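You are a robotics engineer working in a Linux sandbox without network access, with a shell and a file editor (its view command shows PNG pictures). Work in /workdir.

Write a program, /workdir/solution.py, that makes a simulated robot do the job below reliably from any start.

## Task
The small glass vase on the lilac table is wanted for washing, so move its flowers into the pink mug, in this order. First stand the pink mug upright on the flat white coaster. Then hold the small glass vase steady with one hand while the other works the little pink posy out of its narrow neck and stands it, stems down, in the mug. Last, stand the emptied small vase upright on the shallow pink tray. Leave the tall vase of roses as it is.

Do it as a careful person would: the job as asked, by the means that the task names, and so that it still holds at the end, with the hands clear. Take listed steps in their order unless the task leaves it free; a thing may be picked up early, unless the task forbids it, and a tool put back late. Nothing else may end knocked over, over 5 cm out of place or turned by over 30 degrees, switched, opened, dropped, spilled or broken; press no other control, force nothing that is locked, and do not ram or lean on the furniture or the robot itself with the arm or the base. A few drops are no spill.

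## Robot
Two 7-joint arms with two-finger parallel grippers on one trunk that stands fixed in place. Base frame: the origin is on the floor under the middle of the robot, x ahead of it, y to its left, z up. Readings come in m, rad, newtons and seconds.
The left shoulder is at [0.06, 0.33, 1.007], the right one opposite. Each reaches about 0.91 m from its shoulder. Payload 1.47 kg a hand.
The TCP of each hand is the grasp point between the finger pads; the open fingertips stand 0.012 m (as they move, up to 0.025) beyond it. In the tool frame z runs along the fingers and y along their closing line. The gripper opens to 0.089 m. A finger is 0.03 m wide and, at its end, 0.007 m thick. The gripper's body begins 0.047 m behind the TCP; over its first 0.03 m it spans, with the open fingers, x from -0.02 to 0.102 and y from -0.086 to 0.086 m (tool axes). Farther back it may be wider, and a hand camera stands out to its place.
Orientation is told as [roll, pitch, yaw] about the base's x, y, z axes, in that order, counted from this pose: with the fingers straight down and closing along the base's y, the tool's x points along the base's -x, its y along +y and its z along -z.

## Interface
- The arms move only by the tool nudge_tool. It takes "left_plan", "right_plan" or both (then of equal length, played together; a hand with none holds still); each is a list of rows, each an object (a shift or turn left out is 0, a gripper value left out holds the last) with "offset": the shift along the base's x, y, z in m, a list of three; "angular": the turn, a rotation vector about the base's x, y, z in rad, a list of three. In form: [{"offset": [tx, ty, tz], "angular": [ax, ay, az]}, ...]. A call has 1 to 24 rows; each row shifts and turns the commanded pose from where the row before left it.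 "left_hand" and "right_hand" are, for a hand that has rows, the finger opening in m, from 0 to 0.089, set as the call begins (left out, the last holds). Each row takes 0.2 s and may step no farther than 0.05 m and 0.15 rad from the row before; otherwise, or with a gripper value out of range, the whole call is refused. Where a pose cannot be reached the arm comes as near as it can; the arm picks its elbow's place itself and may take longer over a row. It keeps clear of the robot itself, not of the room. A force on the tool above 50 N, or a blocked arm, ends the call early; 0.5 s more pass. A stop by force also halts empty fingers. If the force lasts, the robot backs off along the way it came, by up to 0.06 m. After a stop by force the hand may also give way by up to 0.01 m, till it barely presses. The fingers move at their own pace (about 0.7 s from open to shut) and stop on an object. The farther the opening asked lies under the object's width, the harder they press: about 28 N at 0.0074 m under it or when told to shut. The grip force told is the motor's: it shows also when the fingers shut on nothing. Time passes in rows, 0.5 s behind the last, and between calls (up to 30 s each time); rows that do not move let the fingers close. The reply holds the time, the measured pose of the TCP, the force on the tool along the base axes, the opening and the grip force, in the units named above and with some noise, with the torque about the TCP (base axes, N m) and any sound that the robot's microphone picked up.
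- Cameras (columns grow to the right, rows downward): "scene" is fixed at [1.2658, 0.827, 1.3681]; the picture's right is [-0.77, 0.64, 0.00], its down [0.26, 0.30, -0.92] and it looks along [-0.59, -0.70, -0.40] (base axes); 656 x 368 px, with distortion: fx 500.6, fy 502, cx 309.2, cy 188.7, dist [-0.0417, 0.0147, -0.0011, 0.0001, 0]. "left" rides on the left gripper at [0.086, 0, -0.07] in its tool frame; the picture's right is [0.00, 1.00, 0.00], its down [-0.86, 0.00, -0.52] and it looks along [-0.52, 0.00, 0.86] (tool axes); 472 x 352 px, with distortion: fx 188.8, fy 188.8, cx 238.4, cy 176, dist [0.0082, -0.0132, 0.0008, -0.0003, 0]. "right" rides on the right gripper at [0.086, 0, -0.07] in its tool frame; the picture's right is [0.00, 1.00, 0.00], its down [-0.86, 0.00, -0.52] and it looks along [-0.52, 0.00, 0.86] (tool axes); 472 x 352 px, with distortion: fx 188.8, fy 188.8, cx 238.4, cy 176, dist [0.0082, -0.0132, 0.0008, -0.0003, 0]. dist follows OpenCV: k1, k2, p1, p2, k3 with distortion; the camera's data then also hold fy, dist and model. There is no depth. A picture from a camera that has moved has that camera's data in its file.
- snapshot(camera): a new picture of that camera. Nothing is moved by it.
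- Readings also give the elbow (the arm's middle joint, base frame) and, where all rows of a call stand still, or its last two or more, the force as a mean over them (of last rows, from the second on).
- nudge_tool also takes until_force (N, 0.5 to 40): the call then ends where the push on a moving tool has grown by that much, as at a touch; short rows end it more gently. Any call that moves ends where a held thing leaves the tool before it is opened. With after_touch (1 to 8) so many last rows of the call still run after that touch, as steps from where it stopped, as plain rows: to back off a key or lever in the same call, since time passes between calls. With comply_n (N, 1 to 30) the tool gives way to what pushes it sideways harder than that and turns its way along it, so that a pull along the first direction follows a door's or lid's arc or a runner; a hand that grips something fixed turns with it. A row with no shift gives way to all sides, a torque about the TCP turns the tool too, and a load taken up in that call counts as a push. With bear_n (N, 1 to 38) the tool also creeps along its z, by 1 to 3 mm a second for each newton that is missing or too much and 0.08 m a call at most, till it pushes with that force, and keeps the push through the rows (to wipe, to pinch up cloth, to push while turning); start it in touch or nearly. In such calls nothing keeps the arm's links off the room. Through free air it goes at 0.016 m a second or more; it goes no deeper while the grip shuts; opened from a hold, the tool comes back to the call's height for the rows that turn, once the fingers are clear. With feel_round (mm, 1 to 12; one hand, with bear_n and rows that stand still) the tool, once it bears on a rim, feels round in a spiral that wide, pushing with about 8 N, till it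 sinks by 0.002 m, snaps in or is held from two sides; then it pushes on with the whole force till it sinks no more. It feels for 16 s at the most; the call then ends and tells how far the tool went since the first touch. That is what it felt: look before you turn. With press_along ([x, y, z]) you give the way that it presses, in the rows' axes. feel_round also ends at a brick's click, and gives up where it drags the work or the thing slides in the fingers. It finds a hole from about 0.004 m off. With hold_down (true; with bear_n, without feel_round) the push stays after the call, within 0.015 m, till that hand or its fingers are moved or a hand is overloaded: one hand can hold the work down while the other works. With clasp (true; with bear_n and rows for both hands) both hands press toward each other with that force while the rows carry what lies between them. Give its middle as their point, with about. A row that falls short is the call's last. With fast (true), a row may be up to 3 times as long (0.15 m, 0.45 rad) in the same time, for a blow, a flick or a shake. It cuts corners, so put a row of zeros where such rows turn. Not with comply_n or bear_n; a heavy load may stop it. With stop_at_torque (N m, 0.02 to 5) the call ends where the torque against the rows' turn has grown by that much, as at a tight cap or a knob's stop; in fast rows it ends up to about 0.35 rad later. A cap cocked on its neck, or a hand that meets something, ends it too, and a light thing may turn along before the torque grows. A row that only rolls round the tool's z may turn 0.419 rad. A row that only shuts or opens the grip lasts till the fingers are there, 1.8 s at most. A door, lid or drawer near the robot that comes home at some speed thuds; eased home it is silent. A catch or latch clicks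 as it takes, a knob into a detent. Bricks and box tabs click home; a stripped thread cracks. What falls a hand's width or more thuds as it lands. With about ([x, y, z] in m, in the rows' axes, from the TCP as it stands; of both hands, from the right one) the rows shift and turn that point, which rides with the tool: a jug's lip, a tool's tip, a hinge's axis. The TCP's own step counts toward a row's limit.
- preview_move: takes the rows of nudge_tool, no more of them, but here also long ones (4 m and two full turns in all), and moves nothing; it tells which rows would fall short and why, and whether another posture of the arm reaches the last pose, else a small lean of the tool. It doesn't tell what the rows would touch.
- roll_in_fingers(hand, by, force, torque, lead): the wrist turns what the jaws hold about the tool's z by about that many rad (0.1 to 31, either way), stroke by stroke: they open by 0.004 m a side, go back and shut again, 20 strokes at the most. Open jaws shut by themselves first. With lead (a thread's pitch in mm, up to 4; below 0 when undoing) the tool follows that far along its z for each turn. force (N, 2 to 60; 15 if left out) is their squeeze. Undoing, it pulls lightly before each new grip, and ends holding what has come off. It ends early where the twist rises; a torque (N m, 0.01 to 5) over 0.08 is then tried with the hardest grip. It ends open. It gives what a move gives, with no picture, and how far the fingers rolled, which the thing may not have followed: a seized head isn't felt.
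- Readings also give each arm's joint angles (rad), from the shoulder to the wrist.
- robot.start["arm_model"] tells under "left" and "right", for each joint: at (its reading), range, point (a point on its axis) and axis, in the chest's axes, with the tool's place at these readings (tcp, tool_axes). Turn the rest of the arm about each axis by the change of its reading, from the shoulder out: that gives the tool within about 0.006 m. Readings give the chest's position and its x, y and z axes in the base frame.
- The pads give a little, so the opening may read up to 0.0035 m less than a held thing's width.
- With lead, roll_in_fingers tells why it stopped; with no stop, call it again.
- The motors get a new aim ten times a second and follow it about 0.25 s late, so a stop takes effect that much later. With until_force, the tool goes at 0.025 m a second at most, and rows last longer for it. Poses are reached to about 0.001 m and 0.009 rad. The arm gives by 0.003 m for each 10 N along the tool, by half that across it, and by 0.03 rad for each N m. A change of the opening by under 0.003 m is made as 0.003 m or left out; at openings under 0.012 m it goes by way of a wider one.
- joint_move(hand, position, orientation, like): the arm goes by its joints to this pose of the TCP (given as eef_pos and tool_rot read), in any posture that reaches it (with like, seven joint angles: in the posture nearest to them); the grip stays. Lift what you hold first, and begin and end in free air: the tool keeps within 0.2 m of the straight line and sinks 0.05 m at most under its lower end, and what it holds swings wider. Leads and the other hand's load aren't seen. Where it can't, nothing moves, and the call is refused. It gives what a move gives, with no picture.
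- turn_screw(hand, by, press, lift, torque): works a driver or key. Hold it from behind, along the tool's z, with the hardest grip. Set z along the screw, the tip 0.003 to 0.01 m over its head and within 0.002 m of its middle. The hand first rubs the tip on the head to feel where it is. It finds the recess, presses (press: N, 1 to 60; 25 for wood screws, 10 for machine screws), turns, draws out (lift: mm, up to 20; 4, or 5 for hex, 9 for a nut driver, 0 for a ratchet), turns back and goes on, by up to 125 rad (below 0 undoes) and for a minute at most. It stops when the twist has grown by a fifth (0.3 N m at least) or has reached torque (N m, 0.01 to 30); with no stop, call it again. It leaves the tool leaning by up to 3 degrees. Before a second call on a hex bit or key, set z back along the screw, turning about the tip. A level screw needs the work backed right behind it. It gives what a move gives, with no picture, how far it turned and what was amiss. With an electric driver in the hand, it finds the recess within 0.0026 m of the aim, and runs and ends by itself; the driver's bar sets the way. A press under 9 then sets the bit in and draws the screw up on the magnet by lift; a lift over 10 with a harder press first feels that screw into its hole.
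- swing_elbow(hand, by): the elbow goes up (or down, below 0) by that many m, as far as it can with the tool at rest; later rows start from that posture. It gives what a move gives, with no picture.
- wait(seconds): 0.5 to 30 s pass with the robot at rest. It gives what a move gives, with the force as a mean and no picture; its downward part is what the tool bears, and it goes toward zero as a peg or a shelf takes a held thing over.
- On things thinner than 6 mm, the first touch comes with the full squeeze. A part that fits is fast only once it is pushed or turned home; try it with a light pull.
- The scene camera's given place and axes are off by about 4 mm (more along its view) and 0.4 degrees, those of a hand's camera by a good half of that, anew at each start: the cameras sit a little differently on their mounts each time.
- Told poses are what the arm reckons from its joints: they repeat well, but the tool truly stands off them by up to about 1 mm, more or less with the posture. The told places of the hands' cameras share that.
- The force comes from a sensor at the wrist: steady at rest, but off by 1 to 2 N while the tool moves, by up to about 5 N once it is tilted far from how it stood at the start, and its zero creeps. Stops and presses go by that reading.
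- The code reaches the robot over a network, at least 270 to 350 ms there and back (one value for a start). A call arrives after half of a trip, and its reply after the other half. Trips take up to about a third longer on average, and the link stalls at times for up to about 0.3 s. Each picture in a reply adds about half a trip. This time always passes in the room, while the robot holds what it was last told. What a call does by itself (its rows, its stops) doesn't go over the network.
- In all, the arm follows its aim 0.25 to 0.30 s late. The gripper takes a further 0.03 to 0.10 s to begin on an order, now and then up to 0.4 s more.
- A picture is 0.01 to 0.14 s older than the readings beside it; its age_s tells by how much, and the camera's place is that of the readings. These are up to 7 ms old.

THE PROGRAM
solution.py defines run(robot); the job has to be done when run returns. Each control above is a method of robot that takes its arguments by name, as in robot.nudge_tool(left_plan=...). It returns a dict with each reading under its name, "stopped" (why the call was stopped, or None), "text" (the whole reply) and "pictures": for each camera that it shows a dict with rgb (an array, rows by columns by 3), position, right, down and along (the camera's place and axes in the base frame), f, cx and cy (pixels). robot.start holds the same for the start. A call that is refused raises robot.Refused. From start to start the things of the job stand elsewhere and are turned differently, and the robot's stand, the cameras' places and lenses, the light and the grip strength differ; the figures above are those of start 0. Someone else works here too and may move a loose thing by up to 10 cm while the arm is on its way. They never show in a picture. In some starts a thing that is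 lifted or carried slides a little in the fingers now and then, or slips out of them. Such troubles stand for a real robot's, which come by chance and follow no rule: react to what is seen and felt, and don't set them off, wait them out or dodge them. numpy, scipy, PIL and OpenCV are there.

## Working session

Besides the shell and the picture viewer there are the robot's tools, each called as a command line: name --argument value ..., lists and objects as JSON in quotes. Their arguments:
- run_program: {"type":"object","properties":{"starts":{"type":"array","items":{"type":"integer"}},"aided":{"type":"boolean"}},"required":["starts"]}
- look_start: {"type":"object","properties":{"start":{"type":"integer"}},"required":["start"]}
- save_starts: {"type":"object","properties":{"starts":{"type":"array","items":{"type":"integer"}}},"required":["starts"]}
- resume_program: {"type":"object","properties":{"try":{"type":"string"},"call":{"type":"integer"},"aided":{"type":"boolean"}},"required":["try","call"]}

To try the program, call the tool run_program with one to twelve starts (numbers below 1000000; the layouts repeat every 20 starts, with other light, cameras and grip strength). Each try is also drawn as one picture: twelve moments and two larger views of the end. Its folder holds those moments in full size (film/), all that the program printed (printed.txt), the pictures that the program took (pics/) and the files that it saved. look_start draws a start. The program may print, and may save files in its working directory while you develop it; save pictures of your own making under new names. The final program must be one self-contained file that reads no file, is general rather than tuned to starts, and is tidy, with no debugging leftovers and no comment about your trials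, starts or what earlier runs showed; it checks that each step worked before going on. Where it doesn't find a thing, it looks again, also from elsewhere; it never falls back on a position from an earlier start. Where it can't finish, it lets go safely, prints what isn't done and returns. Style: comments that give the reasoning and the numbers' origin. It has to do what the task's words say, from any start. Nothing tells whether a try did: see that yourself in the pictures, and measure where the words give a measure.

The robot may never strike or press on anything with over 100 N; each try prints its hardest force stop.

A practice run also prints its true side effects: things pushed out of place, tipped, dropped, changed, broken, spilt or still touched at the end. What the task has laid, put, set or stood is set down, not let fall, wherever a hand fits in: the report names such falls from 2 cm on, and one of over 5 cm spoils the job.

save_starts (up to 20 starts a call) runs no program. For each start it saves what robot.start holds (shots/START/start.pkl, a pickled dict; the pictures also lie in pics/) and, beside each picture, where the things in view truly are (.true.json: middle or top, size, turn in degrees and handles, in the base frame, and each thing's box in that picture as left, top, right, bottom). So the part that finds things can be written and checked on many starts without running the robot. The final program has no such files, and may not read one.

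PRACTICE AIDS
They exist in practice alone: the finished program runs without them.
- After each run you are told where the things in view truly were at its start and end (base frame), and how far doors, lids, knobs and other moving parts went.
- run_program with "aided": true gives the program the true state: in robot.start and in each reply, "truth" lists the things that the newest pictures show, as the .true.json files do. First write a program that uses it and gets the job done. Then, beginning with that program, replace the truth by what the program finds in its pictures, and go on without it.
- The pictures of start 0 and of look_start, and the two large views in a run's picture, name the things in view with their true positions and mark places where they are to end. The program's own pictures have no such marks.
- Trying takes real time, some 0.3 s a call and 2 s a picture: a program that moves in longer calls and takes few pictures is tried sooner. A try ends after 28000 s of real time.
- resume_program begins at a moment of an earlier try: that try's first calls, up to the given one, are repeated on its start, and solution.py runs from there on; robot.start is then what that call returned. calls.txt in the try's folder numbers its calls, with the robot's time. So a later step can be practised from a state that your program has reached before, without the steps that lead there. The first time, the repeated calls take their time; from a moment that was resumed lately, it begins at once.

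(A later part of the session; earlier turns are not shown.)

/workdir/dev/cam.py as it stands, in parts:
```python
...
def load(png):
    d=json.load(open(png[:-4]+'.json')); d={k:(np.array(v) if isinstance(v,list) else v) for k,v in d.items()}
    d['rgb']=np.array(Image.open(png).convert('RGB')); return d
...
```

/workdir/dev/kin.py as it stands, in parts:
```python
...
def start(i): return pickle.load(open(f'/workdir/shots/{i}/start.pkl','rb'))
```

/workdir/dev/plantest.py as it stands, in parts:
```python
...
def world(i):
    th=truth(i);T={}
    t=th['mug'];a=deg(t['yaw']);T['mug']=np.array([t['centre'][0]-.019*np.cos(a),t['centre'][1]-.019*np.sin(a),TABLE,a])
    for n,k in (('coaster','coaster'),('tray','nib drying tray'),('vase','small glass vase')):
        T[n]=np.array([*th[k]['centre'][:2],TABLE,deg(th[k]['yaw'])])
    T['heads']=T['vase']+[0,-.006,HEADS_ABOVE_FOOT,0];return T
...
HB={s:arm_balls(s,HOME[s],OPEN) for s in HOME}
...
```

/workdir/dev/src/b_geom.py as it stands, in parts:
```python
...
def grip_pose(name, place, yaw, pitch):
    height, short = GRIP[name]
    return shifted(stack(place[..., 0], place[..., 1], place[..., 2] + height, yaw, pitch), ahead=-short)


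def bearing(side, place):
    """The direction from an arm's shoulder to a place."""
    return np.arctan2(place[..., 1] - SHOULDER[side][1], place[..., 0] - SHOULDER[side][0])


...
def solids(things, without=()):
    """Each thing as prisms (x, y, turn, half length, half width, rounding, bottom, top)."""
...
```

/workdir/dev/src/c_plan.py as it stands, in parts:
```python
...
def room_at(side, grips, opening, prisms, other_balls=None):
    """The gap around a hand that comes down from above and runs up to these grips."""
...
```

```bash
cd /workdir; cat dev/src/c_plan.py; cat dev/plantest.py; cat dev/explib.py; cat dev/kin.py; cat dev/cam.py; cat dev/mont.py
```

```text
# ---------------------------------------------------------------------------------------------
# Planning
# ---------------------------------------------------------------------------------------------

TIGHT = 0.008    # the least gap accepted: about twice the cameras' error
ROOMY = 0.025    # a wider gap than this is no better
BLOCKED = -1.0


def room_at(side, grips, opening, prisms, other_balls=None):
    """The gap around a hand that comes down from above and runs up to these grips."""
    before = shifted(grips, along=-RUN_UP)
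    poses = np.stack([shifted(before, up=0.1), shifted(before, up=0.05), before,
                      shifted(grips, along=-RUN_UP * 2 / 3), shifted(grips, along=-RUN_UP / 3), grips])
    room = gap(arm_balls(side, poses, opening), prisms, other_balls).min(0)
    return np.where(spare_reach(side, poses).min(0) > 0.001, np.minimum(room, ROOMY), BLOCKED)


def awkwardness(side, grips):
    """A cost for the wrist.  A level hand in line with its arm is at the limit of two wrist joints,
    so a yaw some 30 degrees inward of the arm is best; a stretched arm has no play left."""
    inward = INWARD[side] * (grips[..., 3] - bearing(side, grips))
    return (0.3 * np.abs(inward - deg(30)) + 0.3 * (inward < deg(12))
            + np.maximum(0, 1 - spare_reach(side, grips) / 0.03))


def cost_of(side, grips, room):
    return np.where(room >= TIGHT, awkwardness(side, grips) + 2 * (1 - room / ROOMY), np.inf)


def cheapest_first(cost, most):
    """The indices of the possible choices in an array of costs."""
    order = np.argsort(cost, axis=None)[:most]
    return [np.unravel_index(i, cost.shape) for i in order if np.isfinite(cost.flat[i])]


def level_yaws(side, place):
    """Yaws for a nearly level hand: inward of the arm, since the wrist cannot swing through that line."""
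    return bearing(side, place)[..., None] + INWARD[side] * deg(np.arange(4, 75, 5))


def carry_path(side, start, end, opening, load, prisms, other_balls):
    """Waypoints from start to end that keep the arm and its load clear: straight if that is roomy,
    else by the best single corner.  load gives the load's balls at the hand's poses."""
    def room(waypoints):
        poses = between(waypoints, 10)
        balls = np.concatenate([arm_balls(side, poses, opening), load(poses)], -2)
        gaps = np.where(spare_reach(side, poses) > 0.001, gap(balls, prisms, other_balls), BLOCKED)
        return np.minimum(gaps.min(0), ROOMY)

    straight = room([start, end])
    if straight >= min(0.015, room([start, start]), room([end, end])) - 0.001 and straight >= TIGHT / 2:
        return [start, end]
    x, y, yaw = np.meshgrid(np.arange(0.5, 0.9, 0.055), np.arange(-0.27, 0.33, 0.055),
                            np.linspace(start[3], end[3], 3))
    corners = stack(x, y, max(start[2], end[2]), yaw, start[4]).reshape(-1, 5)
    rooms = room([np.broadcast_to(start, corners.shape), corners, np.broadcast_to(end, corners.shape)])
    length = apart(corners, start) + apart(corners, end)
    best = np.argmin(np.where(rooms >= TIGHT / 2, length - 10 * rooms, np.inf))
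    if rooms[best] >= max(TIGHT / 2, straight + 0.002):
        return [start, corners[best], end]
    return [start, end] if straight >= TIGHT / 2 else None


def load_of(name, turn=0.0, with_posy=False):
    return lambda poses: placed(outline(name, with_posy), carried(name, poses, turn))


def low_carry(side, grip, release, name, load, prisms, other_balls):
    """The whole way from a grip to the release, or None."""
    path = carry_path(side, shifted(grip, up=LIFT), shifted(release, up=LIFT + grip[2] - release[2]),
                      WIDTH[name], load, prisms, other_balls)
    return path and [grip, *path, release]


def mug_moves(things, goal, pitches, other_balls):
    """Ways for the right hand to stand the mug at goal, the best first.

    The pitch stays the same all the way, which keeps the mug upright.  The handle has to lie
    ahead of the fingers, and to end pointing away from the arm, so that the fingers can later
    pass down beside the mug."""
    mug = things["mug"]
    around = solids(things, without=("mug", "handle"))
    pitch = np.asarray(pitches)[:, None]
    grips = grip_pose("mug", mug, bearing("right", mug) + deg(np.arange(-150, 151, 10)), pitch)
    releases = grip_pose("mug", goal, bearing("right", goal) + deg(np.arange(-60, 81, 10)), pitch)
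    turn = wrap(mug[3] - grips[..., 3])
    take = cost_of("right", grips, room_at("right", grips, OPEN, around, other_balls))
    take = take + np.where(np.abs(turn) < deg(52), 0.5 * np.abs(turn), np.inf) + np.abs(pitch - deg(55))
    put = cost_of("right", releases, room_at("right", releases, OPEN, around, other_balls))
    handle = releases[:, None, :, 3] + turn[:, :, None]
    off_line = np.abs(wrap(handle - bearing("right", goal) - deg(20)))
    standing = placed(outline("mug"), stack(goal[0], goal[1], goal[2] + 0.005, handle))
    fits = gap(standing, solids(things, without=("mug", "handle", "coaster"))) >= TIGHT
    cost = take[:, :, None] + put[:, None, :] + np.where(fits & (off_line < deg(55)), 0.6 * off_line, np.inf)
    for p, i, j in cheapest_first(cost, 12):
        way = low_carry("right", grips[p, i], releases[p, j], "mug", load_of("mug", turn[p, i]), around, other_balls)
        if way:
            yield way


def vase_moves(side, things, goal, other_balls, grip=None):
    """Ways to stand the vase at goal, the best first; from the given grip, if it is held already."""
    around = solids(things, without=("vase", "heads"))
    if grip is None:
        # A steeper hand gets its box over the tray; at 20 degrees its palm is just under the heads.
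        pitch = np.array([[HOLD_PITCH], [deg(20)]])
        grips = grip_pose("vase", things["vase"], level_yaws(side, things["vase"]), pitch)
        take = cost_of(side, grips, room_at(side, grips, OPEN, around, other_balls)) + 4 * pitch
    else:
        pitch, grips, take = grip[4].reshape(1, 1), grip.reshape(1, 1, 5), np.zeros((1, 1))
    releases = grip_pose("vase", goal, level_yaws(side, goal), pitch)
    put = cost_of(side, releases, room_at(side, releases, OPEN, around, other_balls))
    for p, i, j in cheapest_first(take[:, :, None] + put[:, None, :], 4):
        way = low_carry(side, grips[p, i], releases[p, j], "vase", load_of("vase", with_posy="heads" in things),
                        around, other_balls)
        if way:
            yield way


def two_hand_costs(things, spots):
    """For the vase at each spot: the left hand's grips on it, the right hand's grips on the stems,
    and the cost of every pair of them."""
    around = solids(things, without=("vase", "heads"))
    holds = grip_pose("vase", spots[:, None], level_yaws("left", spots), HOLD_PITCH)
    pinches = grip_pose("stems", spots[:, None], level_yaws("right", spots), 0.0)
    left = cost_of("left", holds, room_at("left", holds, OPEN, around))
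    right = cost_of("right", pinches, room_at("right", pinches, STEMS_OPENING, around))
    angle = pinches[:, None, :, 3] - holds[:, :, None, 3]
    crowding = np.where(angle >= HANDS_APART, 2 * np.maximum(0, HANDS_APART + deg(10) - angle), np.inf)
    return holds, pinches, left[:, :, None] + right[:, None, :] + crowding


# In the right hand the stems lie this far ahead of the TCP and end this far below it.
STEMS_AHEAD, STEMS_BELOW = 0.011, 0.078
# The open fingers go down this far beside the mug, to get out from under the flower heads.
DUCK = 0.028


def posy_load(poses):
    centre = shifted(poses, ahead=STEMS_AHEAD)
    balls = rings((0.02, 0.004 - STEMS_BELOW), (0.015, -0.04), (HEADS_RADIUS, 0.015), (HEADS_RADIUS, 0.045))
    return placed(balls, centre[..., :4])


def posy_moves(things, start, left_balls):
    """Ways for the right hand from start to the pose where it lets the posy go, the best first."""
    mug = things["mug"]
    rim = mug[2] + MUG_HEIGHT
    yaws = bearing("right", mug) + deg(np.arange(4, 75, 5))
    releases = shifted(stack(mug[0], mug[1], rim + FINGER_HALF_WIDTH + 0.002, yaws, 0), ahead=-STEMS_AHEAD)
    room = room_at("right", shifted(releases, up=-DUCK), OPEN, solids(things, without=("mug", "heads")), left_balls)
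    cost = cost_of("right", shifted(releases, up=-DUCK), room)
    height = rim + STEMS_BELOW + 0.018
    raised = shifted(start, up=max(0, height - start[2]))
    for (i,) in cheapest_first(cost, 4):
        path = carry_path("right", raised, shifted(releases[i], up=height - releases[i, 2]), 0.03, posy_load,
                          solids(things, without=("heads",)), left_balls)
        if path:
            yield [start, *path, releases[i]]


def pulled_out(pinch):
    """The right hand's pose once the stems' ends are a finger's breadth over the vase's lip."""
    return shifted(pinch, ahead=-0.018, up=0.078)


def two_hand_plans(things, spot):
    """Pairs of the left hand's hold and the right hand's pinch for the vase at spot, from which the
    posy can go on to the mug, the best first."""
    holds, pinches, cost = two_hand_costs(things, spot[None])
    for _, i, j in cheapest_first(cost, 4):
        hold, pinch = holds[0, i], pinches[0, j]
        # The way is checked from the height of the left hand's camera on, where the posy is free of it.
        start = shifted(pulled_out(pinch), ahead=-0.01, up=0.03)
        way = next(posy_moves({**things, "vase": spot}, start, arm_balls("left", hold, WIDTH["vase"])), None)
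        if way:
            yield hold, pinch, way


def free_spots(things, later, keep_clear=None):
    """Spots for the vase, the best first: on the open table, near to where it stands, and with room
    for both hands once the things stand as in later.  With keep_clear (balls that the mug's move
    sweeps) spots without that room follow as a last resort."""
    x, y = np.meshgrid(np.arange(0.56, 0.85, 0.025), np.arange(-0.2, 0.31, 0.025))
    spots = stack(x, y, TABLE, 0).reshape(-1, 4)
    standing = placed(outline("vase", with_posy=True), spots + [0, 0, 0.003, 0])
    room = gap(standing, solids(things, without=("vase", "heads")), keep_clear)
    spots = spots[(room >= ROOMY * 0.9) & (apart(spots, things["coaster"]) > 0.11)]
    cost = two_hand_costs(later, spots)[2].min((1, 2))
    if keep_clear is not None:
        cost = np.minimum(cost, 10)
    for (i,) in cheapest_first(cost + 3 * apart(spots, things["vase"]), 60):
        if cost[i] == 10 or next(two_hand_plans(later, spots[i]), None):
            yield spots[i]


import sys,time
from kin import truth
exec(''.join(open(f'/workdir/dev/src/{n}.py').read() for n in ['a_head','b_geom','c_plan']))
def world(i):
    th=truth(i);T={}
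    t=th['mug'];a=deg(t['yaw']);T['mug']=np.array([t['centre'][0]-.019*np.cos(a),t['centre'][1]-.019*np.sin(a),TABLE,a])
    for n,k in (('coaster','coaster'),('tray','nib drying tray'),('vase','small glass vase')):
        T[n]=np.array([*th[k]['centre'][:2],TABLE,deg(th[k]['yaw'])])
    T['heads']=T['vase']+[0,-.006,HEADS_ABOVE_FOOT,0];return T
def f(p):return '(%.2f %.2f y%d p%d)'%(p[0],p[1],np.degrees(p[3]),round(np.degrees(p[4])))
HB={s:arm_balls(s,HOME[s],OPEN) for s in HOME}
def sim(T):
    out=''
    goal=T['coaster']+[0,0,COASTER_HEIGHT,0];P=deg(np.arange(30,71,5))
    way=next(mug_moves(T,goal,P,HB['left']),None)
    if way is None:
        bare={k:v for k,v in T.items() if k not in('vase','heads')}
        way=next(mug_moves(bare,goal,P,HB['left']),None)
        if way is None:
            w=next(mug_moves(T,T['mug'],deg([70,80,90]),HB['left']),None)
            if w is None:return 'NO TURN'
            T['mug']=carried('mug',w[-1],T['mug'][3]-w[0][3]);return 'TURN '+sim(T)
        turn=T['mug'][3]-way[0][3];poses=between([shifted(way[0],along=-RUN_UP),*way,shifted(way[-1],along=-RUN_UP)],5)
        sweep=np.concatenate([arm_balls('right',poses,OPEN),load_of('mug',turn)(poses)],-2).reshape(-1,4);sweep=sweep[sweep[:,2]-sweep[:,3]<0.94]
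        later={**T,'mug':carried('mug',way[-1],turn)}
        for spot in free_spots(T,later,sweep):
            w=None
            for s in('left','right'):
                w=next(vase_moves(s,T,spot,HB[OTHER[s]]),None)
                if w:break
            if w:break
        else:return 'NO ROOM'
        out+=f'room {s} {f(w[0])}->{f(w[-1])}{len(w)} ';T['vase']=spot;T['heads']=spot+[0,0,HEADS_ABOVE_FOOT,0]
        way=next(mug_moves(T,goal,P,HB['left']),None)
        if way is None:return out+'NO MUG'
    out+=f'mug {f(way[0])}->{f(way[-1])}{len(way)} ';T['mug']=carried('mug',way[-1],T['mug'][3]-way[0][3])
    pl=next(two_hand_plans(T,T['vase']),None)
    if pl is None:
        for spot in free_spots(T,T):
            w=next(vase_moves('left',T,spot,HB['right']),None)
            if w:break
        else:return out+'NO SPOT'
        out+=f'move {f(w[0])}->{f(w[-1])}{len(w)} ';T['vase']=spot;T['heads']=spot+[0,0,HEADS_ABOVE_FOOT,0]
        pl=next(two_hand_plans(T,T['vase']),None)
    out+='L%d R%d in%d/%d '%(*np.degrees([pl[0][3],pl[1][3],pl[2][-1][3]]),len(pl[2]))
    T['heads']=T['mug']+[0,0,0.115,0];E={k:v for k,v in T.items() if k!='heads'}
    w=next(vase_moves('left',E,T['tray']+[0,0,TRAY_FLOOR,0],HB['right'],pl[0]),None)
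    return out+('NO TRAY' if w is None else 'tray%d/%d'%(np.degrees(w[-1][3]),len(w)))
if __name__=='__main__':
    for i in range(20):
        t=time.time();r=sim(world(i));print(i,r,'%.0fs'%(time.time()-t))
import numpy as np, pickle, json, time
from scipy.spatial.transform import Rotation as Rot
R0=np.diag([-1.,1.,-1.])
def fk(m,q,chest=np.array([0,0,1.007])):
    R=np.eye(3);t=np.zeros(3);P=[];A=[]
    for p,a,q0,qi in zip(m['point'],m['axis'],m['at'],q):
        p=np.array(p);a=np.array(a);a=a/np.linalg.norm(a)
        P.append(R@p+t+chest);A.append(R@a)
        r=Rot.from_rotvec(a*(qi-q0)).as_matrix()
        t=t+R@(p-r@p);R=R@r
    return R@np.array(m['tcp'])+t+chest,R@np.array(m['tool_axes']).T,np.array(P),np.array(A)
def tool(yaw,pitch):
    yaw,pitch=np.radians([yaw,pitch])
    z=np.array([np.cos(yaw)*np.cos(pitch),np.sin(yaw)*np.cos(pitch),-np.sin(pitch)])
    x=np.array([np.cos(yaw)*np.sin(pitch),np.sin(yaw)*np.sin(pitch),np.cos(pitch)])
    return np.c_[x,np.cross(z,x),z]
class X:
    def __init__(s,robot):
        s.r=robot; s.st=dict(robot.start); s.th={}; s.take(robot.start)
    def take(s,rep):
        s.st.update(rep); s.last=rep
        for t in rep.get('truth') or []:
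            s.th[t['name']]=t
        return rep
    def pose(s,h):
        return np.array(s.st[h+'_eef_pos']),Rot.from_euler('xyz',s.st[h+'_tool_rot']).as_matrix()@R0
    def show(s,h,tag=''):
        st=s.st
        print(tag,h,'t',st['clock'],'p',st[h+'_eef_pos'],'F',st[h+'_force'],'T',st[h+'_torque'],'o',st[h+'_opening'],'g',st[h+'_finger_force'],'stop',s.last.get('stopped'))
    def things(s,*names):
        for n in names:
            t=s.th.get(n)
            if t: print('    ',n,t.get('centre'),t['size'],'yaw',t['yaw'],'tilt',t.get('tilt'),t.get('foot_top_z'))
    def go(s,h,p=None,R=None,o=None,step=0.03,rstep=0.12,hold=0,**kw):
        p0,Rc=s.pose(h)
        d=np.zeros(3) if p is None else np.array(p)-p0
        w=np.zeros(3) if R is None else Rot.from_matrix(R@Rc.T).as_rotvec()
        n=int(max(1,np.ceil(np.linalg.norm(d)/step),np.ceil(np.linalg.norm(w)/rstep)))
        rows=[{'offset':(d/n).tolist(),'angular':(w/n).tolist()}]*n+[{'offset':[0,0,0]}]*hold
        while rows:
            a={h+'_plan':rows[:24]}; rows=rows[24:]
            if o is not None:a[h+'_hand']=float(o)
            rep=s.take(s.r.nudge_tool(**a,**kw))
            if rep['stopped']:break
        return rep
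    def rel(s,h,d,**kw): return s.go(h,s.pose(h)[0]+np.array(d),**kw)
    def grip(s,h,o,n=3): return s.take(s.r.nudge_tool(**{h+'_plan':[{'offset':[0,0,0]}]*n,h+'_hand':float(o)}))
    def jm(s,h,p,R,like=None):
        a=dict(hand=h,position=list(map(float,p)),orientation=Rot.from_matrix(R@R0.T).as_euler('xyz').tolist())
        if like is not None:a['like']=list(like)
        return s.take(s.r.joint_move(**a))
    def snap(s,c): return s.take(s.r.snapshot(camera=c))
def campose(c,target,up=True):
    """tool pose that puts the camera at c looking at target"""
    a=np.array(target)-np.array(c);a/=np.linalg.norm(a)
    yaw=np.degrees(np.arctan2(a[1],a[0]));pit=np.degrees(np.arcsin(-a[2]))
    R=tool(yaw,pit-31) if up else tool(yaw,pit+31)@np.diag([-1,-1,1])
    return np.array(c)-R@np.array([0.086,0,-0.07]),R
import numpy as np, pickle, json
from scipy.spatial.transform import Rotation as Rot
def fk(m,q,chest=np.array([0,0,1.007])):
    R=np.eye(3);t=np.zeros(3);P=[];A=[]
    for p,a,q0,qi in zip(m['point'],m['axis'],m['at'],q):
        p=np.array(p);a=np.array(a);a=a/np.linalg.norm(a)
        P.append(R@p+t+chest);A.append(R@a)
        r=Rot.from_rotvec(a*(qi-q0)).as_matrix()
        t=t+R@(p-r@p);R=R@r
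    return R@np.array(m['tcp'])+t+chest,R@np.array(m['tool_axes']).T,np.array(P),np.array(A)
def ik(m,p,R,q0,n=200):
    q=np.array(q0,float);rg=np.array(m['range'])
    for i in range(n):
        x,Rx,P,A=fk(m,q)
        e=np.r_[p-x,0.3*Rot.from_matrix(R@Rx.T).as_rotvec()]
        if np.linalg.norm(e)<1e-4:break
        J=np.vstack([np.cross(A,x-P).T,0.3*A.T])
        dq=J.T@np.linalg.solve(J@J.T+1e-4*np.eye(6),e)
        dq*=min(1,0.3/np.abs(dq).max())
        q=np.clip(q+dq,rg[:,0],rg[:,1])
    return q,np.linalg.norm(e)
def tool(yaw,pitch,up=True):
    z=np.array([np.cos(yaw)*np.cos(pitch),np.sin(yaw)*np.cos(pitch),-np.sin(pitch)])
    x=np.array([np.cos(yaw)*np.sin(pitch),np.sin(yaw)*np.sin(pitch),np.cos(pitch)])
    if not up:x=-x
    return np.c_[x,np.cross(z,x),z]
def truth(i):
    th={}
    for c in ['scene','left','right']:
        for t in json.load(open(f'/workdir/shots/{i}/pics/000_{c}.true.json'))['things']: th.setdefault(t['name'],t)
    return th
def start(i): return pickle.load(open(f'/workdir/shots/{i}/start.pkl','rb'))
import numpy as np, json, cv2
from PIL import Image
def load(png):
    d=json.load(open(png[:-4]+'.json')); d={k:(np.array(v) if isinstance(v,list) else v) for k,v in d.items()}
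    d['rgb']=np.array(Image.open(png).convert('RGB')); return d
def project(p,X):
    D=np.asarray(X)-p['position']; z=D@p['along']; x=D@p['right']/z; y=D@p['down']/z
    k1,k2,p1,p2,k3=p['dist']; r2=x*x+y*y; k=1+r2*(k1+r2*(k2+r2*k3))
    return np.stack([p['f']*(x*k+2*p1*x*y+p2*(r2+2*x*x))+p['cx'],p['fy']*(y*k+p1*(r2+2*y*y)+2*p2*x*y)+p['cy']],-1)
import sys
from PIL import Image
# mont.py out cols scale file[:x0,y0,x1,y1] ...
out,cols,sc=sys.argv[1],int(sys.argv[2]),float(sys.argv[3]);ims=[]
for a in sys.argv[4:]:
    f,*c=a.split(':');im=Image.open(f).convert('RGB')
    if c: im=im.crop(tuple(map(int,c[0].split(','))))
    ims.append(im.resize((int(im.width*sc),int(im.height*sc)),Image.LANCZOS))
w=max(i.width for i in ims);h=max(i.height for i in ims)
W=Image.new('RGB',(w*cols,h*-(-len(ims)//cols)))
for j,im in enumerate(ims):W.paste(im,((j%cols)*w,(j//cols)*h))
W.save(out)
```

View /workdir/start0/pics/000_scene.png

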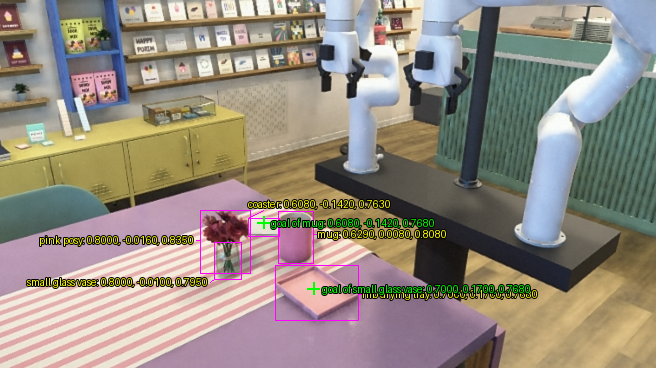

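```bash
cd /workdir; ls runs/010_start11 runs/010_start11/pics; cat dev/e9.py; cat start0/pics/000_left.json; python3 - <<'E'
import pickle
s=pickle.load(open('shots/0/start.pkl','rb'))
print(s.keys()); print(s['pictures']['left'].keys()); print(s['arm_model'])
E
```

```text
runs/010_start11:
calls.txt
film
film.png
log.txt
pics
printed.txt
solution.py

runs/010_start11/pics:
000_left.json
000_left.png
000_right.json
000_right.png
000_scene.json
000_scene.png
041_scene.json
041_scene.png
051_scene.json
051_scene.png
061_scene.json
061_scene.png
071_scene.json
071_scene.png
def run(robot):
    x=X(robot);log=open('log.txt','w')
    def P(tag,h='right'):
        t=x.th['pink posy'];s=x.st
        print(tag,'o',s[h+'_opening'],(np.array(t['centre'])*1000-v*1000).round().astype(int),'yaw',t['yaw'],'tilt',t['tilt'],'STOP' if x.last['stopped'] else '',end=' | ',file=log,flush=True)
    v=np.array(x.th['small glass vase']['centre']);v[2]=0.835
    h='right';x.jm(h,[0.55,-0.2,1.05],tool(20,55),like=[0.3,0,0,1.8,0.3,0.6,-0.3])
    for yaw in [-20,0,-40,20,40,60,80,100]:
        R=tool(yaw,50);c=np.array(x.th['pink posy']['centre']);g=np.array([c[0],c[1],0.876])
        x.go(h,g-0.09*R[:,2],R,o=0.089);P('yaw %d'%yaw)
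        x.go(h,g,step=0.004,until_force=2);P('in %.3f'%x.pose(h)[0][2])
        x.go(h,g-0.09*R[:,2],step=0.01);print(file=log)
    for yaw in [100,60,20,-20]:
        R=tool(yaw,50);c=np.array(x.th['pink posy']['centre']);g=np.array([c[0],c[1],0.876])
        x.go(h,g-0.09*R[:,2],R,o=0.089);P('yaw %d'%yaw)
        x.go(h,g,step=0.004,until_force=2);P('in %.3f'%x.pose(h)[0][2])
        x.grip(h,0.0);P('shut');x.rel(h,[0,0,0.015],step=0.005);P('up');x.snap('scene');x.rel(h,[0,0,-0.015],step=0.005)
        x.grip(h,0.089)
        x.go(h,g-0.09*R[:,2],step=0.01);print(file=log)
{"position": [0.2715, 0.1638, 1.1753], "right": [-0.0005, 1.0, 0.0025], "down": [0.8559, -0.0009, 0.5172], "along": [0.5172, 0.0024, -0.8559], "f": 188.8, "cx": 238.4, "cy": 176.0, "fy": 188.8, "dist": [0.0082, -0.0132, 0.0008, -0.0003, 0], "model": "radial", "age_s": 0.083}dict_keys(['stopped', 'text', 'clock', 'left_eef_pos', 'left_tool_rot', 'left_force', 'left_torque', 'left_opening', 'left_finger_force', 'left_joint angles', 'left_elbow', 'right_eef_pos', 'right_tool_rot', 'right_force', 'right_torque', 'right_opening', 'right_finger_force', 'right_joint angles', 'right_elbow', 'chest position', 'chest axes', 'pictures', 'arm_model'])
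dict_keys(['position', 'right', 'down', 'along', 'f', 'cx', 'cy', 'fy', 'dist', 'model', 'age_s', 'rgb'])
{'left': {'at': [1.06517, -0.50894, -0.4023, 2.07432, -0.19268, 1.542, -2.42479], 'range': [[-3.05433, 3.05433], [-2.02458, 2.05949], [-3.05433, 3.05433], [-0.05236, 3.15905], [-3.05433, 3.05433], [-1.65806, 3.10669], [-3.05433, 3.05433]], 'point': [[0.06, 0.33, 0.0], [0.06, 0.33, 0.0], [-0.0091, 0.4549, 0.2559], [0.0293, 0.428, 0.2794], [0.2991, 0.2133, 0.3456], [0.2991, 0.2133, 0.3456], [0.3566, 0.1635, 0.2487]], 'axis': [[0.0, 0.0, -1.0], [0.8749, 0.4843, 0.0], [0.236, -0.4263, -0.8733], [0.6394, 0.7448, -0.1908], [-0.7548, 0.6553, 0.0286], [0.6556, 0.7551, 0.0006], [-0.0005, -0.0003, 1.0]], 'slides': [False, False, False, False, False, False, False], 'tcp': [0.3567, 0.1635, 0.0989], 'tool_axes': [[-1.0, -0.0019, -0.0005], [-0.0019, 1.0, 0.0003], [0.0005, 0.0003, -1.0]]}, 'right': {'at': [1.04475, -0.39567, -0.36861, 2.04483, -0.1405, 1.46852, -2.42671], 'range': [[-3.05433, 3.05433], [-2.02458, 2.05949], [-3.05433, 3.05433], [-0.05236, 3.15905], [-3.05433, 3.05433], [-1.65806, 3.10669], [-3.05433, 3.05433]], 'point': [[0.06, -0.33, 0.0], [0.06, -0.33, 0.0], [0.0033, -0.4276, 0.2704], [0.0424, -0.3981, 0.2892], [0.3122, -0.1773, 0.3309], [0.3122, -0.1773, 0.3309], [0.3696, -0.1273, 0.2339]], 'axis': [[0.0, 0.0, 1.0], [-0.8648, 0.5021, 0.0], [-0.1935, -0.3333, 0.9228], [-0.6398, 0.7559, 0.1388], [0.7501, 0.6535, -0.1014], [-0.6569, 0.754, -0.0004], [0.0008, 0.0001, -1.0]], 'slides': [False, False, False, False, False, False, False], 'tcp': [0.3697, -0.1273, 0.0841], 'tool_axes': [[-1.0, -0.0019, -0.0008], [-0.0019, 1.0, 0.0001], [0.0008, 0.0001, -1.0]]}}
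```

```bash
cd /workdir/dev; cat > /tmp/t0.py <<'E'
import sys; sys.path.insert(0,'/workdir/dev')
from plantest import *
T=world(0);print({k:np.round(v,3) for k,v in T.items()})
mug=T['mug'];around=solids(T,without=('mug','handle'))
for p in (50,60,70,80,90):
    g=grip_pose('mug',mug,bearing('right',mug)+deg(np.arange(-150,151,10)),deg(p))
    r=room_at('right',g,OPEN,around,HB['left'])
    print(p,' '.join('%d:%d'%(np.degrees(y),1000*max(x,-0.009)) for y,x in zip(g[:,3],r)))
E
python3 /tmp/t0.py; cat /workdir/runs/010_start11/calls.txt | head -8; tail -5 /workdir/runs/010_start11/printed.txt
```

```text
{'mug': array([ 0.638,  0.025,  0.761, -2.077]), 'coaster': array([ 0.608, -0.142,  0.761, -2.269]), 'tray': array([ 0.7  ,  0.17 ,  0.761, -1.571]), 'vase': array([ 0.8  , -0.01 ,  0.761, -1.571]), 'heads': array([ 0.8  , -0.016,  0.875, -1.571])}
50 -118:-9 -108:-9 -98:-9 -88:-9 -78:-9 -68:-9 -58:-9 -48:22 -38:25 -28:25 -18:25 -8:25 1:25 11:25 21:25 31:25 41:25 51:25 61:25 71:25 81:25 91:18 101:9 111:3 121:-9 131:-9 141:-9 151:-9 161:-9 171:-9 181:-9
60 -118:-9 -108:-9 -98:-9 -88:-9 -78:-9 -68:-9 -58:-9 -48:25 -38:25 -28:25 -18:25 -8:25 1:25 11:25 21:25 31:25 41:25 51:25 61:25 71:25 81:25 91:19 101:13 111:12 121:-9 131:-9 141:-9 151:-9 161:-9 171:-9 181:-9
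70 -118:-9 -108:-9 -98:-9 -88:-9 -78:-9 -68:-9 -58:-9 -48:25 -38:25 -28:25 -18:25 -8:25 1:25 11:25 21:25 31:25 41:25 51:25 61:25 71:25 81:24 91:21 101:21 111:24 121:-9 131:-9 141:-9 151:-9 161:-9 171:-9 181:-9
80 -118:-9 -108:-9 -98:-9 -88:-9 -78:-9 -68:-9 -58:-9 -48:25 -38:25 -28:25 -18:25 -8:25 1:25 11:25 21:25 31:25 41:25 51:25 61:25 71:25 81:24 91:24 101:25 111:25 121:-9 131:-9 141:-9 151:-9 161:-9 171:-9 181:-9
90 -118:-9 -108:-9 -98:-9 -88:-9 -78:-9 -68:-9 -58:-9 -48:-9 -38:-9 -28:-9 -18:-9 -8:-9 1:-9 11:-9 21:-9 31:-9 41:-9 51:-9 61:-9 71:-9 81:-9 91:-9 101:-9 111:-9 121:-9 131:-9 141:-9 151:-9 161:-9 171:-9 181:-9
1 3.2 s joint_move
2 6.4 s nudge_tool
3 11.3 s nudge_tool
4 14.3 s nudge_tool
5 15.9 s nudge_tool
6 21.2 s nudge_tool
7 23.8 s nudge_tool
8 26.0 s nudge_tool
```

```bash
cd /workdir; python3 -c "
import json
for t in json.load(open('shots/3/pics/000_scene.true.json'))['things']: print(t)
"; cat dev/e7.py | head -60; cat runs/008_start12/log.txt | head -20 | cut -c1-400
```

```text
{'name': 'mug', 'centre': [0.503, -0.165, 0.809], 'size': [0.116, 0.078, 0.095], 'yaw': 151.0, 'tilt': 1, 'foot_top_z': [0.76, 0.857], 'handles': [[0.456, -0.139, 0.816]], 'box': [224, 232, 281, 316]}
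{'name': 'coaster', 'centre': [0.821, -0.059, 0.763], 'size': [0.095, 0.095, 0.004], 'yaw': 99.0, 'tilt': 0, 'foot_top_z': [0.761, 0.765], 'box': [441, 284, 513, 332]}
{'name': 'small glass vase', 'centre': [0.75, 0.04, 0.795], 'size': [0.058, 0.055, 0.068], 'yaw': -90.0, 'tilt': 0, 'foot_top_z': [0.761, 0.829], 'box': [421, 224, 457, 274]}
{'name': 'pink posy', 'centre': [0.75, 0.034, 0.835], 'size': [0.103, 0.105, 0.134], 'yaw': -90.0, 'tilt': 0, 'foot_top_z': [0.768, 0.902], 'box': [413, 185, 481, 267]}
{'name': 'staff mug', 'top': [0.519, -0.174, 0.768], 'size': [0.051, 0.051], 'yaw': 151.0}
{'name': 'nib drying tray', 'centre': [0.65, 0.22, 0.768], 'size': [0.14, 0.11, 0.014], 'yaw': -90.0, 'tilt': 1, 'foot_top_z': [0.76, 0.776], 'box': [368, 197, 432, 235]}
def run(robot):
    x=X(robot);log=open('log.txt','w')
    def P(tag,h='right'):
        t=x.th['pink posy'];u=x.th['small glass vase'];s=x.st;p,R=x.pose(h)
        rel=(R.T@(np.array(t['centre'])-p)*1000).round().astype(int)
        print(tag,'F',s[h+'_force'],'o',s[h+'_opening'],'g',s[h+'_finger_force'],'rel',rel,'yaw',t['yaw'],'tilt',t['tilt'],'vt',u['tilt'],(x.last['stopped'] or '')[:70],file=log,flush=True)
    v=np.array(x.th['small glass vase']['centre'])
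    like=[0.1,0.4,0,1.9,2.2,0.8,-2.3]
    RL=tool(-38,12);RR=tool(62,0);f=RR[:,2]
    gl=np.array([v[0],v[1],0.802])-0.006*RL[:,2];gr=np.array([v[0],v[1],0.846])
    x.jm('left',gl-0.1*RL[:,2]+[0,0,0.15],RL,like=like)
    x.jm('right',gr-0.12*RR[:,2]+[0,0,0.15],RR,like=like)
    x.go('left',gl-0.07*RL[:,2]);x.go('left',gl,step=0.01);x.grip('left',0.05)
    for k,(o,dz) in enumerate([(0.06,-0.005),(0.05,0),(0.05,0),(0.06,-0.005),(0.06,0),(0.04,0)]):
        x.go('right',gr-0.10*f+[0,0,dz],RR,o=o);P('--- start %g %g'%(o,dz))
        x.go('right',gr+[0,0,dz],step=0.005);P('in')
        x.go('right',gr,step=0.003)
        x.grip('right',0.0,2);P('shut')
        x.go('right',gr-0.018*f+[0,0,0.004],step=0.003);P('back')
        x.rel('right',[0,0,0.075],step=0.005);P('out');x.snap('scene')
        x.go('right',gr-0.012*f+[0,0,0.075],step=0.005)
        x.go('right',gr-0.012*f+[0,0,0.002],step=0.005,until_force=4);P('down')
        x.grip('right',0.05,2);x.rel('right',-0.09*f,step=0.008)
    x.grip('left',0.089);x.rel('left',-0.08*RL[:,2])
--- start 0.06 -0.005 F [0.3, -0.8, 0.0] o 0.0601 g 0.2 rel [-7  2 94] yaw -90.0 tilt 0 vt 0 
in F [-0.1, -3.0, 0.0] o 0.0601 g 0.0 rel [-6 -1  5] yaw -128.0 tilt 1 vt 0 
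shut F [0.3, -0.2, 0.3] o 0.0355 g 27.7 rel [-6  1  6] yaw -132.0 tilt 15 vt 0 
back F [0.1, 0.6, 0.5] o 0.0355 g 27.4 rel [-8 -1 10] yaw -133.0 tilt 4 vt 0 
out F [0.5, -0.8, -0.2] o 0.0351 g 28.4 rel [-8  0 11] yaw -133.0 tilt 3 vt 0 
down F [0.6, -0.8, 0.5] o 0.0351 g 27.6 rel [-7 -1 10] yaw -133.0 tilt 3 vt 0 stopped in row 7 (right hand): the force on the tool changed by as muc
--- start 0.05 0 F [0.5, -2.0, 12.9] o 0.0499 g 0.4 rel [-61  18 -27] yaw -51.0 tilt 75 vt 0 
in F [-16.2, -22.0, 25.5] o 0.0495 g 0.0 rel [-29  33 -52] yaw 23.0 tilt 111 vt 0 
shut F [1.4, -16.4, 23.3] o 0.0293 g 20.8 rel [-26  42 -56] yaw 54.0 tilt 120 vt 1 
back F [7.4, -8.9, 23.5] o 0.0125 g 24.7 rel [-25  43 -55] yaw 73.0 tilt 124 vt 0 
out F [0.5, -1.1, 3.5] o 0.0 g 22.2 rel [-22  46 -58] yaw 95.0 tilt 124 vt 0 stopped in row 1 (right hand): the held thing left the tool; the comma
down F [0.8, -0.8, 1.1] o 0.0 g 21.7 rel [-34  62 -45] yaw 76.0 tilt 117 vt 0 stopped in row 15 (right hand): the force on the tool changed by as mu
--- start 0.05 0 F [0.6, -0.9, 0.2] o 0.0495 g 0.2 rel [-22  67  43] yaw 81.0 tilt 126 vt 0 
in F [0.3, -1.0, 0.4] o 0.0495 g 0.1 rel [-21  68 -33] yaw 96.0 tilt 166 vt 0 
shut F [0.3, -0.7, 0.4] o 0.0 g 20.7 rel [-21  68 -31] yaw 99.0 tilt 165 vt 0 
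back F [0.6, -0.8, 0.1] o 0.0 g 21.2 rel [-25  69 -13] yaw 99.0 tilt 165 vt 0 
out F [0.3, -1.0, 0.3] o 0.0 g 21.4 rel [-100   69  -14] yaw 99.0 tilt 165 vt 0 
down F [0.4, -0.8, 0.6] o 0.0 g 21.2 rel [-24  69 -20] yaw 99.0 tilt 165 vt 0 
--- start 0.06 -0.005 F [0.3, -0.7, 0.6] o 0.0605 g 0.1 rel [-15  69  69] yaw 99.0 tilt 165 vt 0 
in F [-10.3, -9.7, 3.4] o 0.0624 g 5.8 rel [-15  68 -28] yaw 99.0 tilt 165 vt 1 
```

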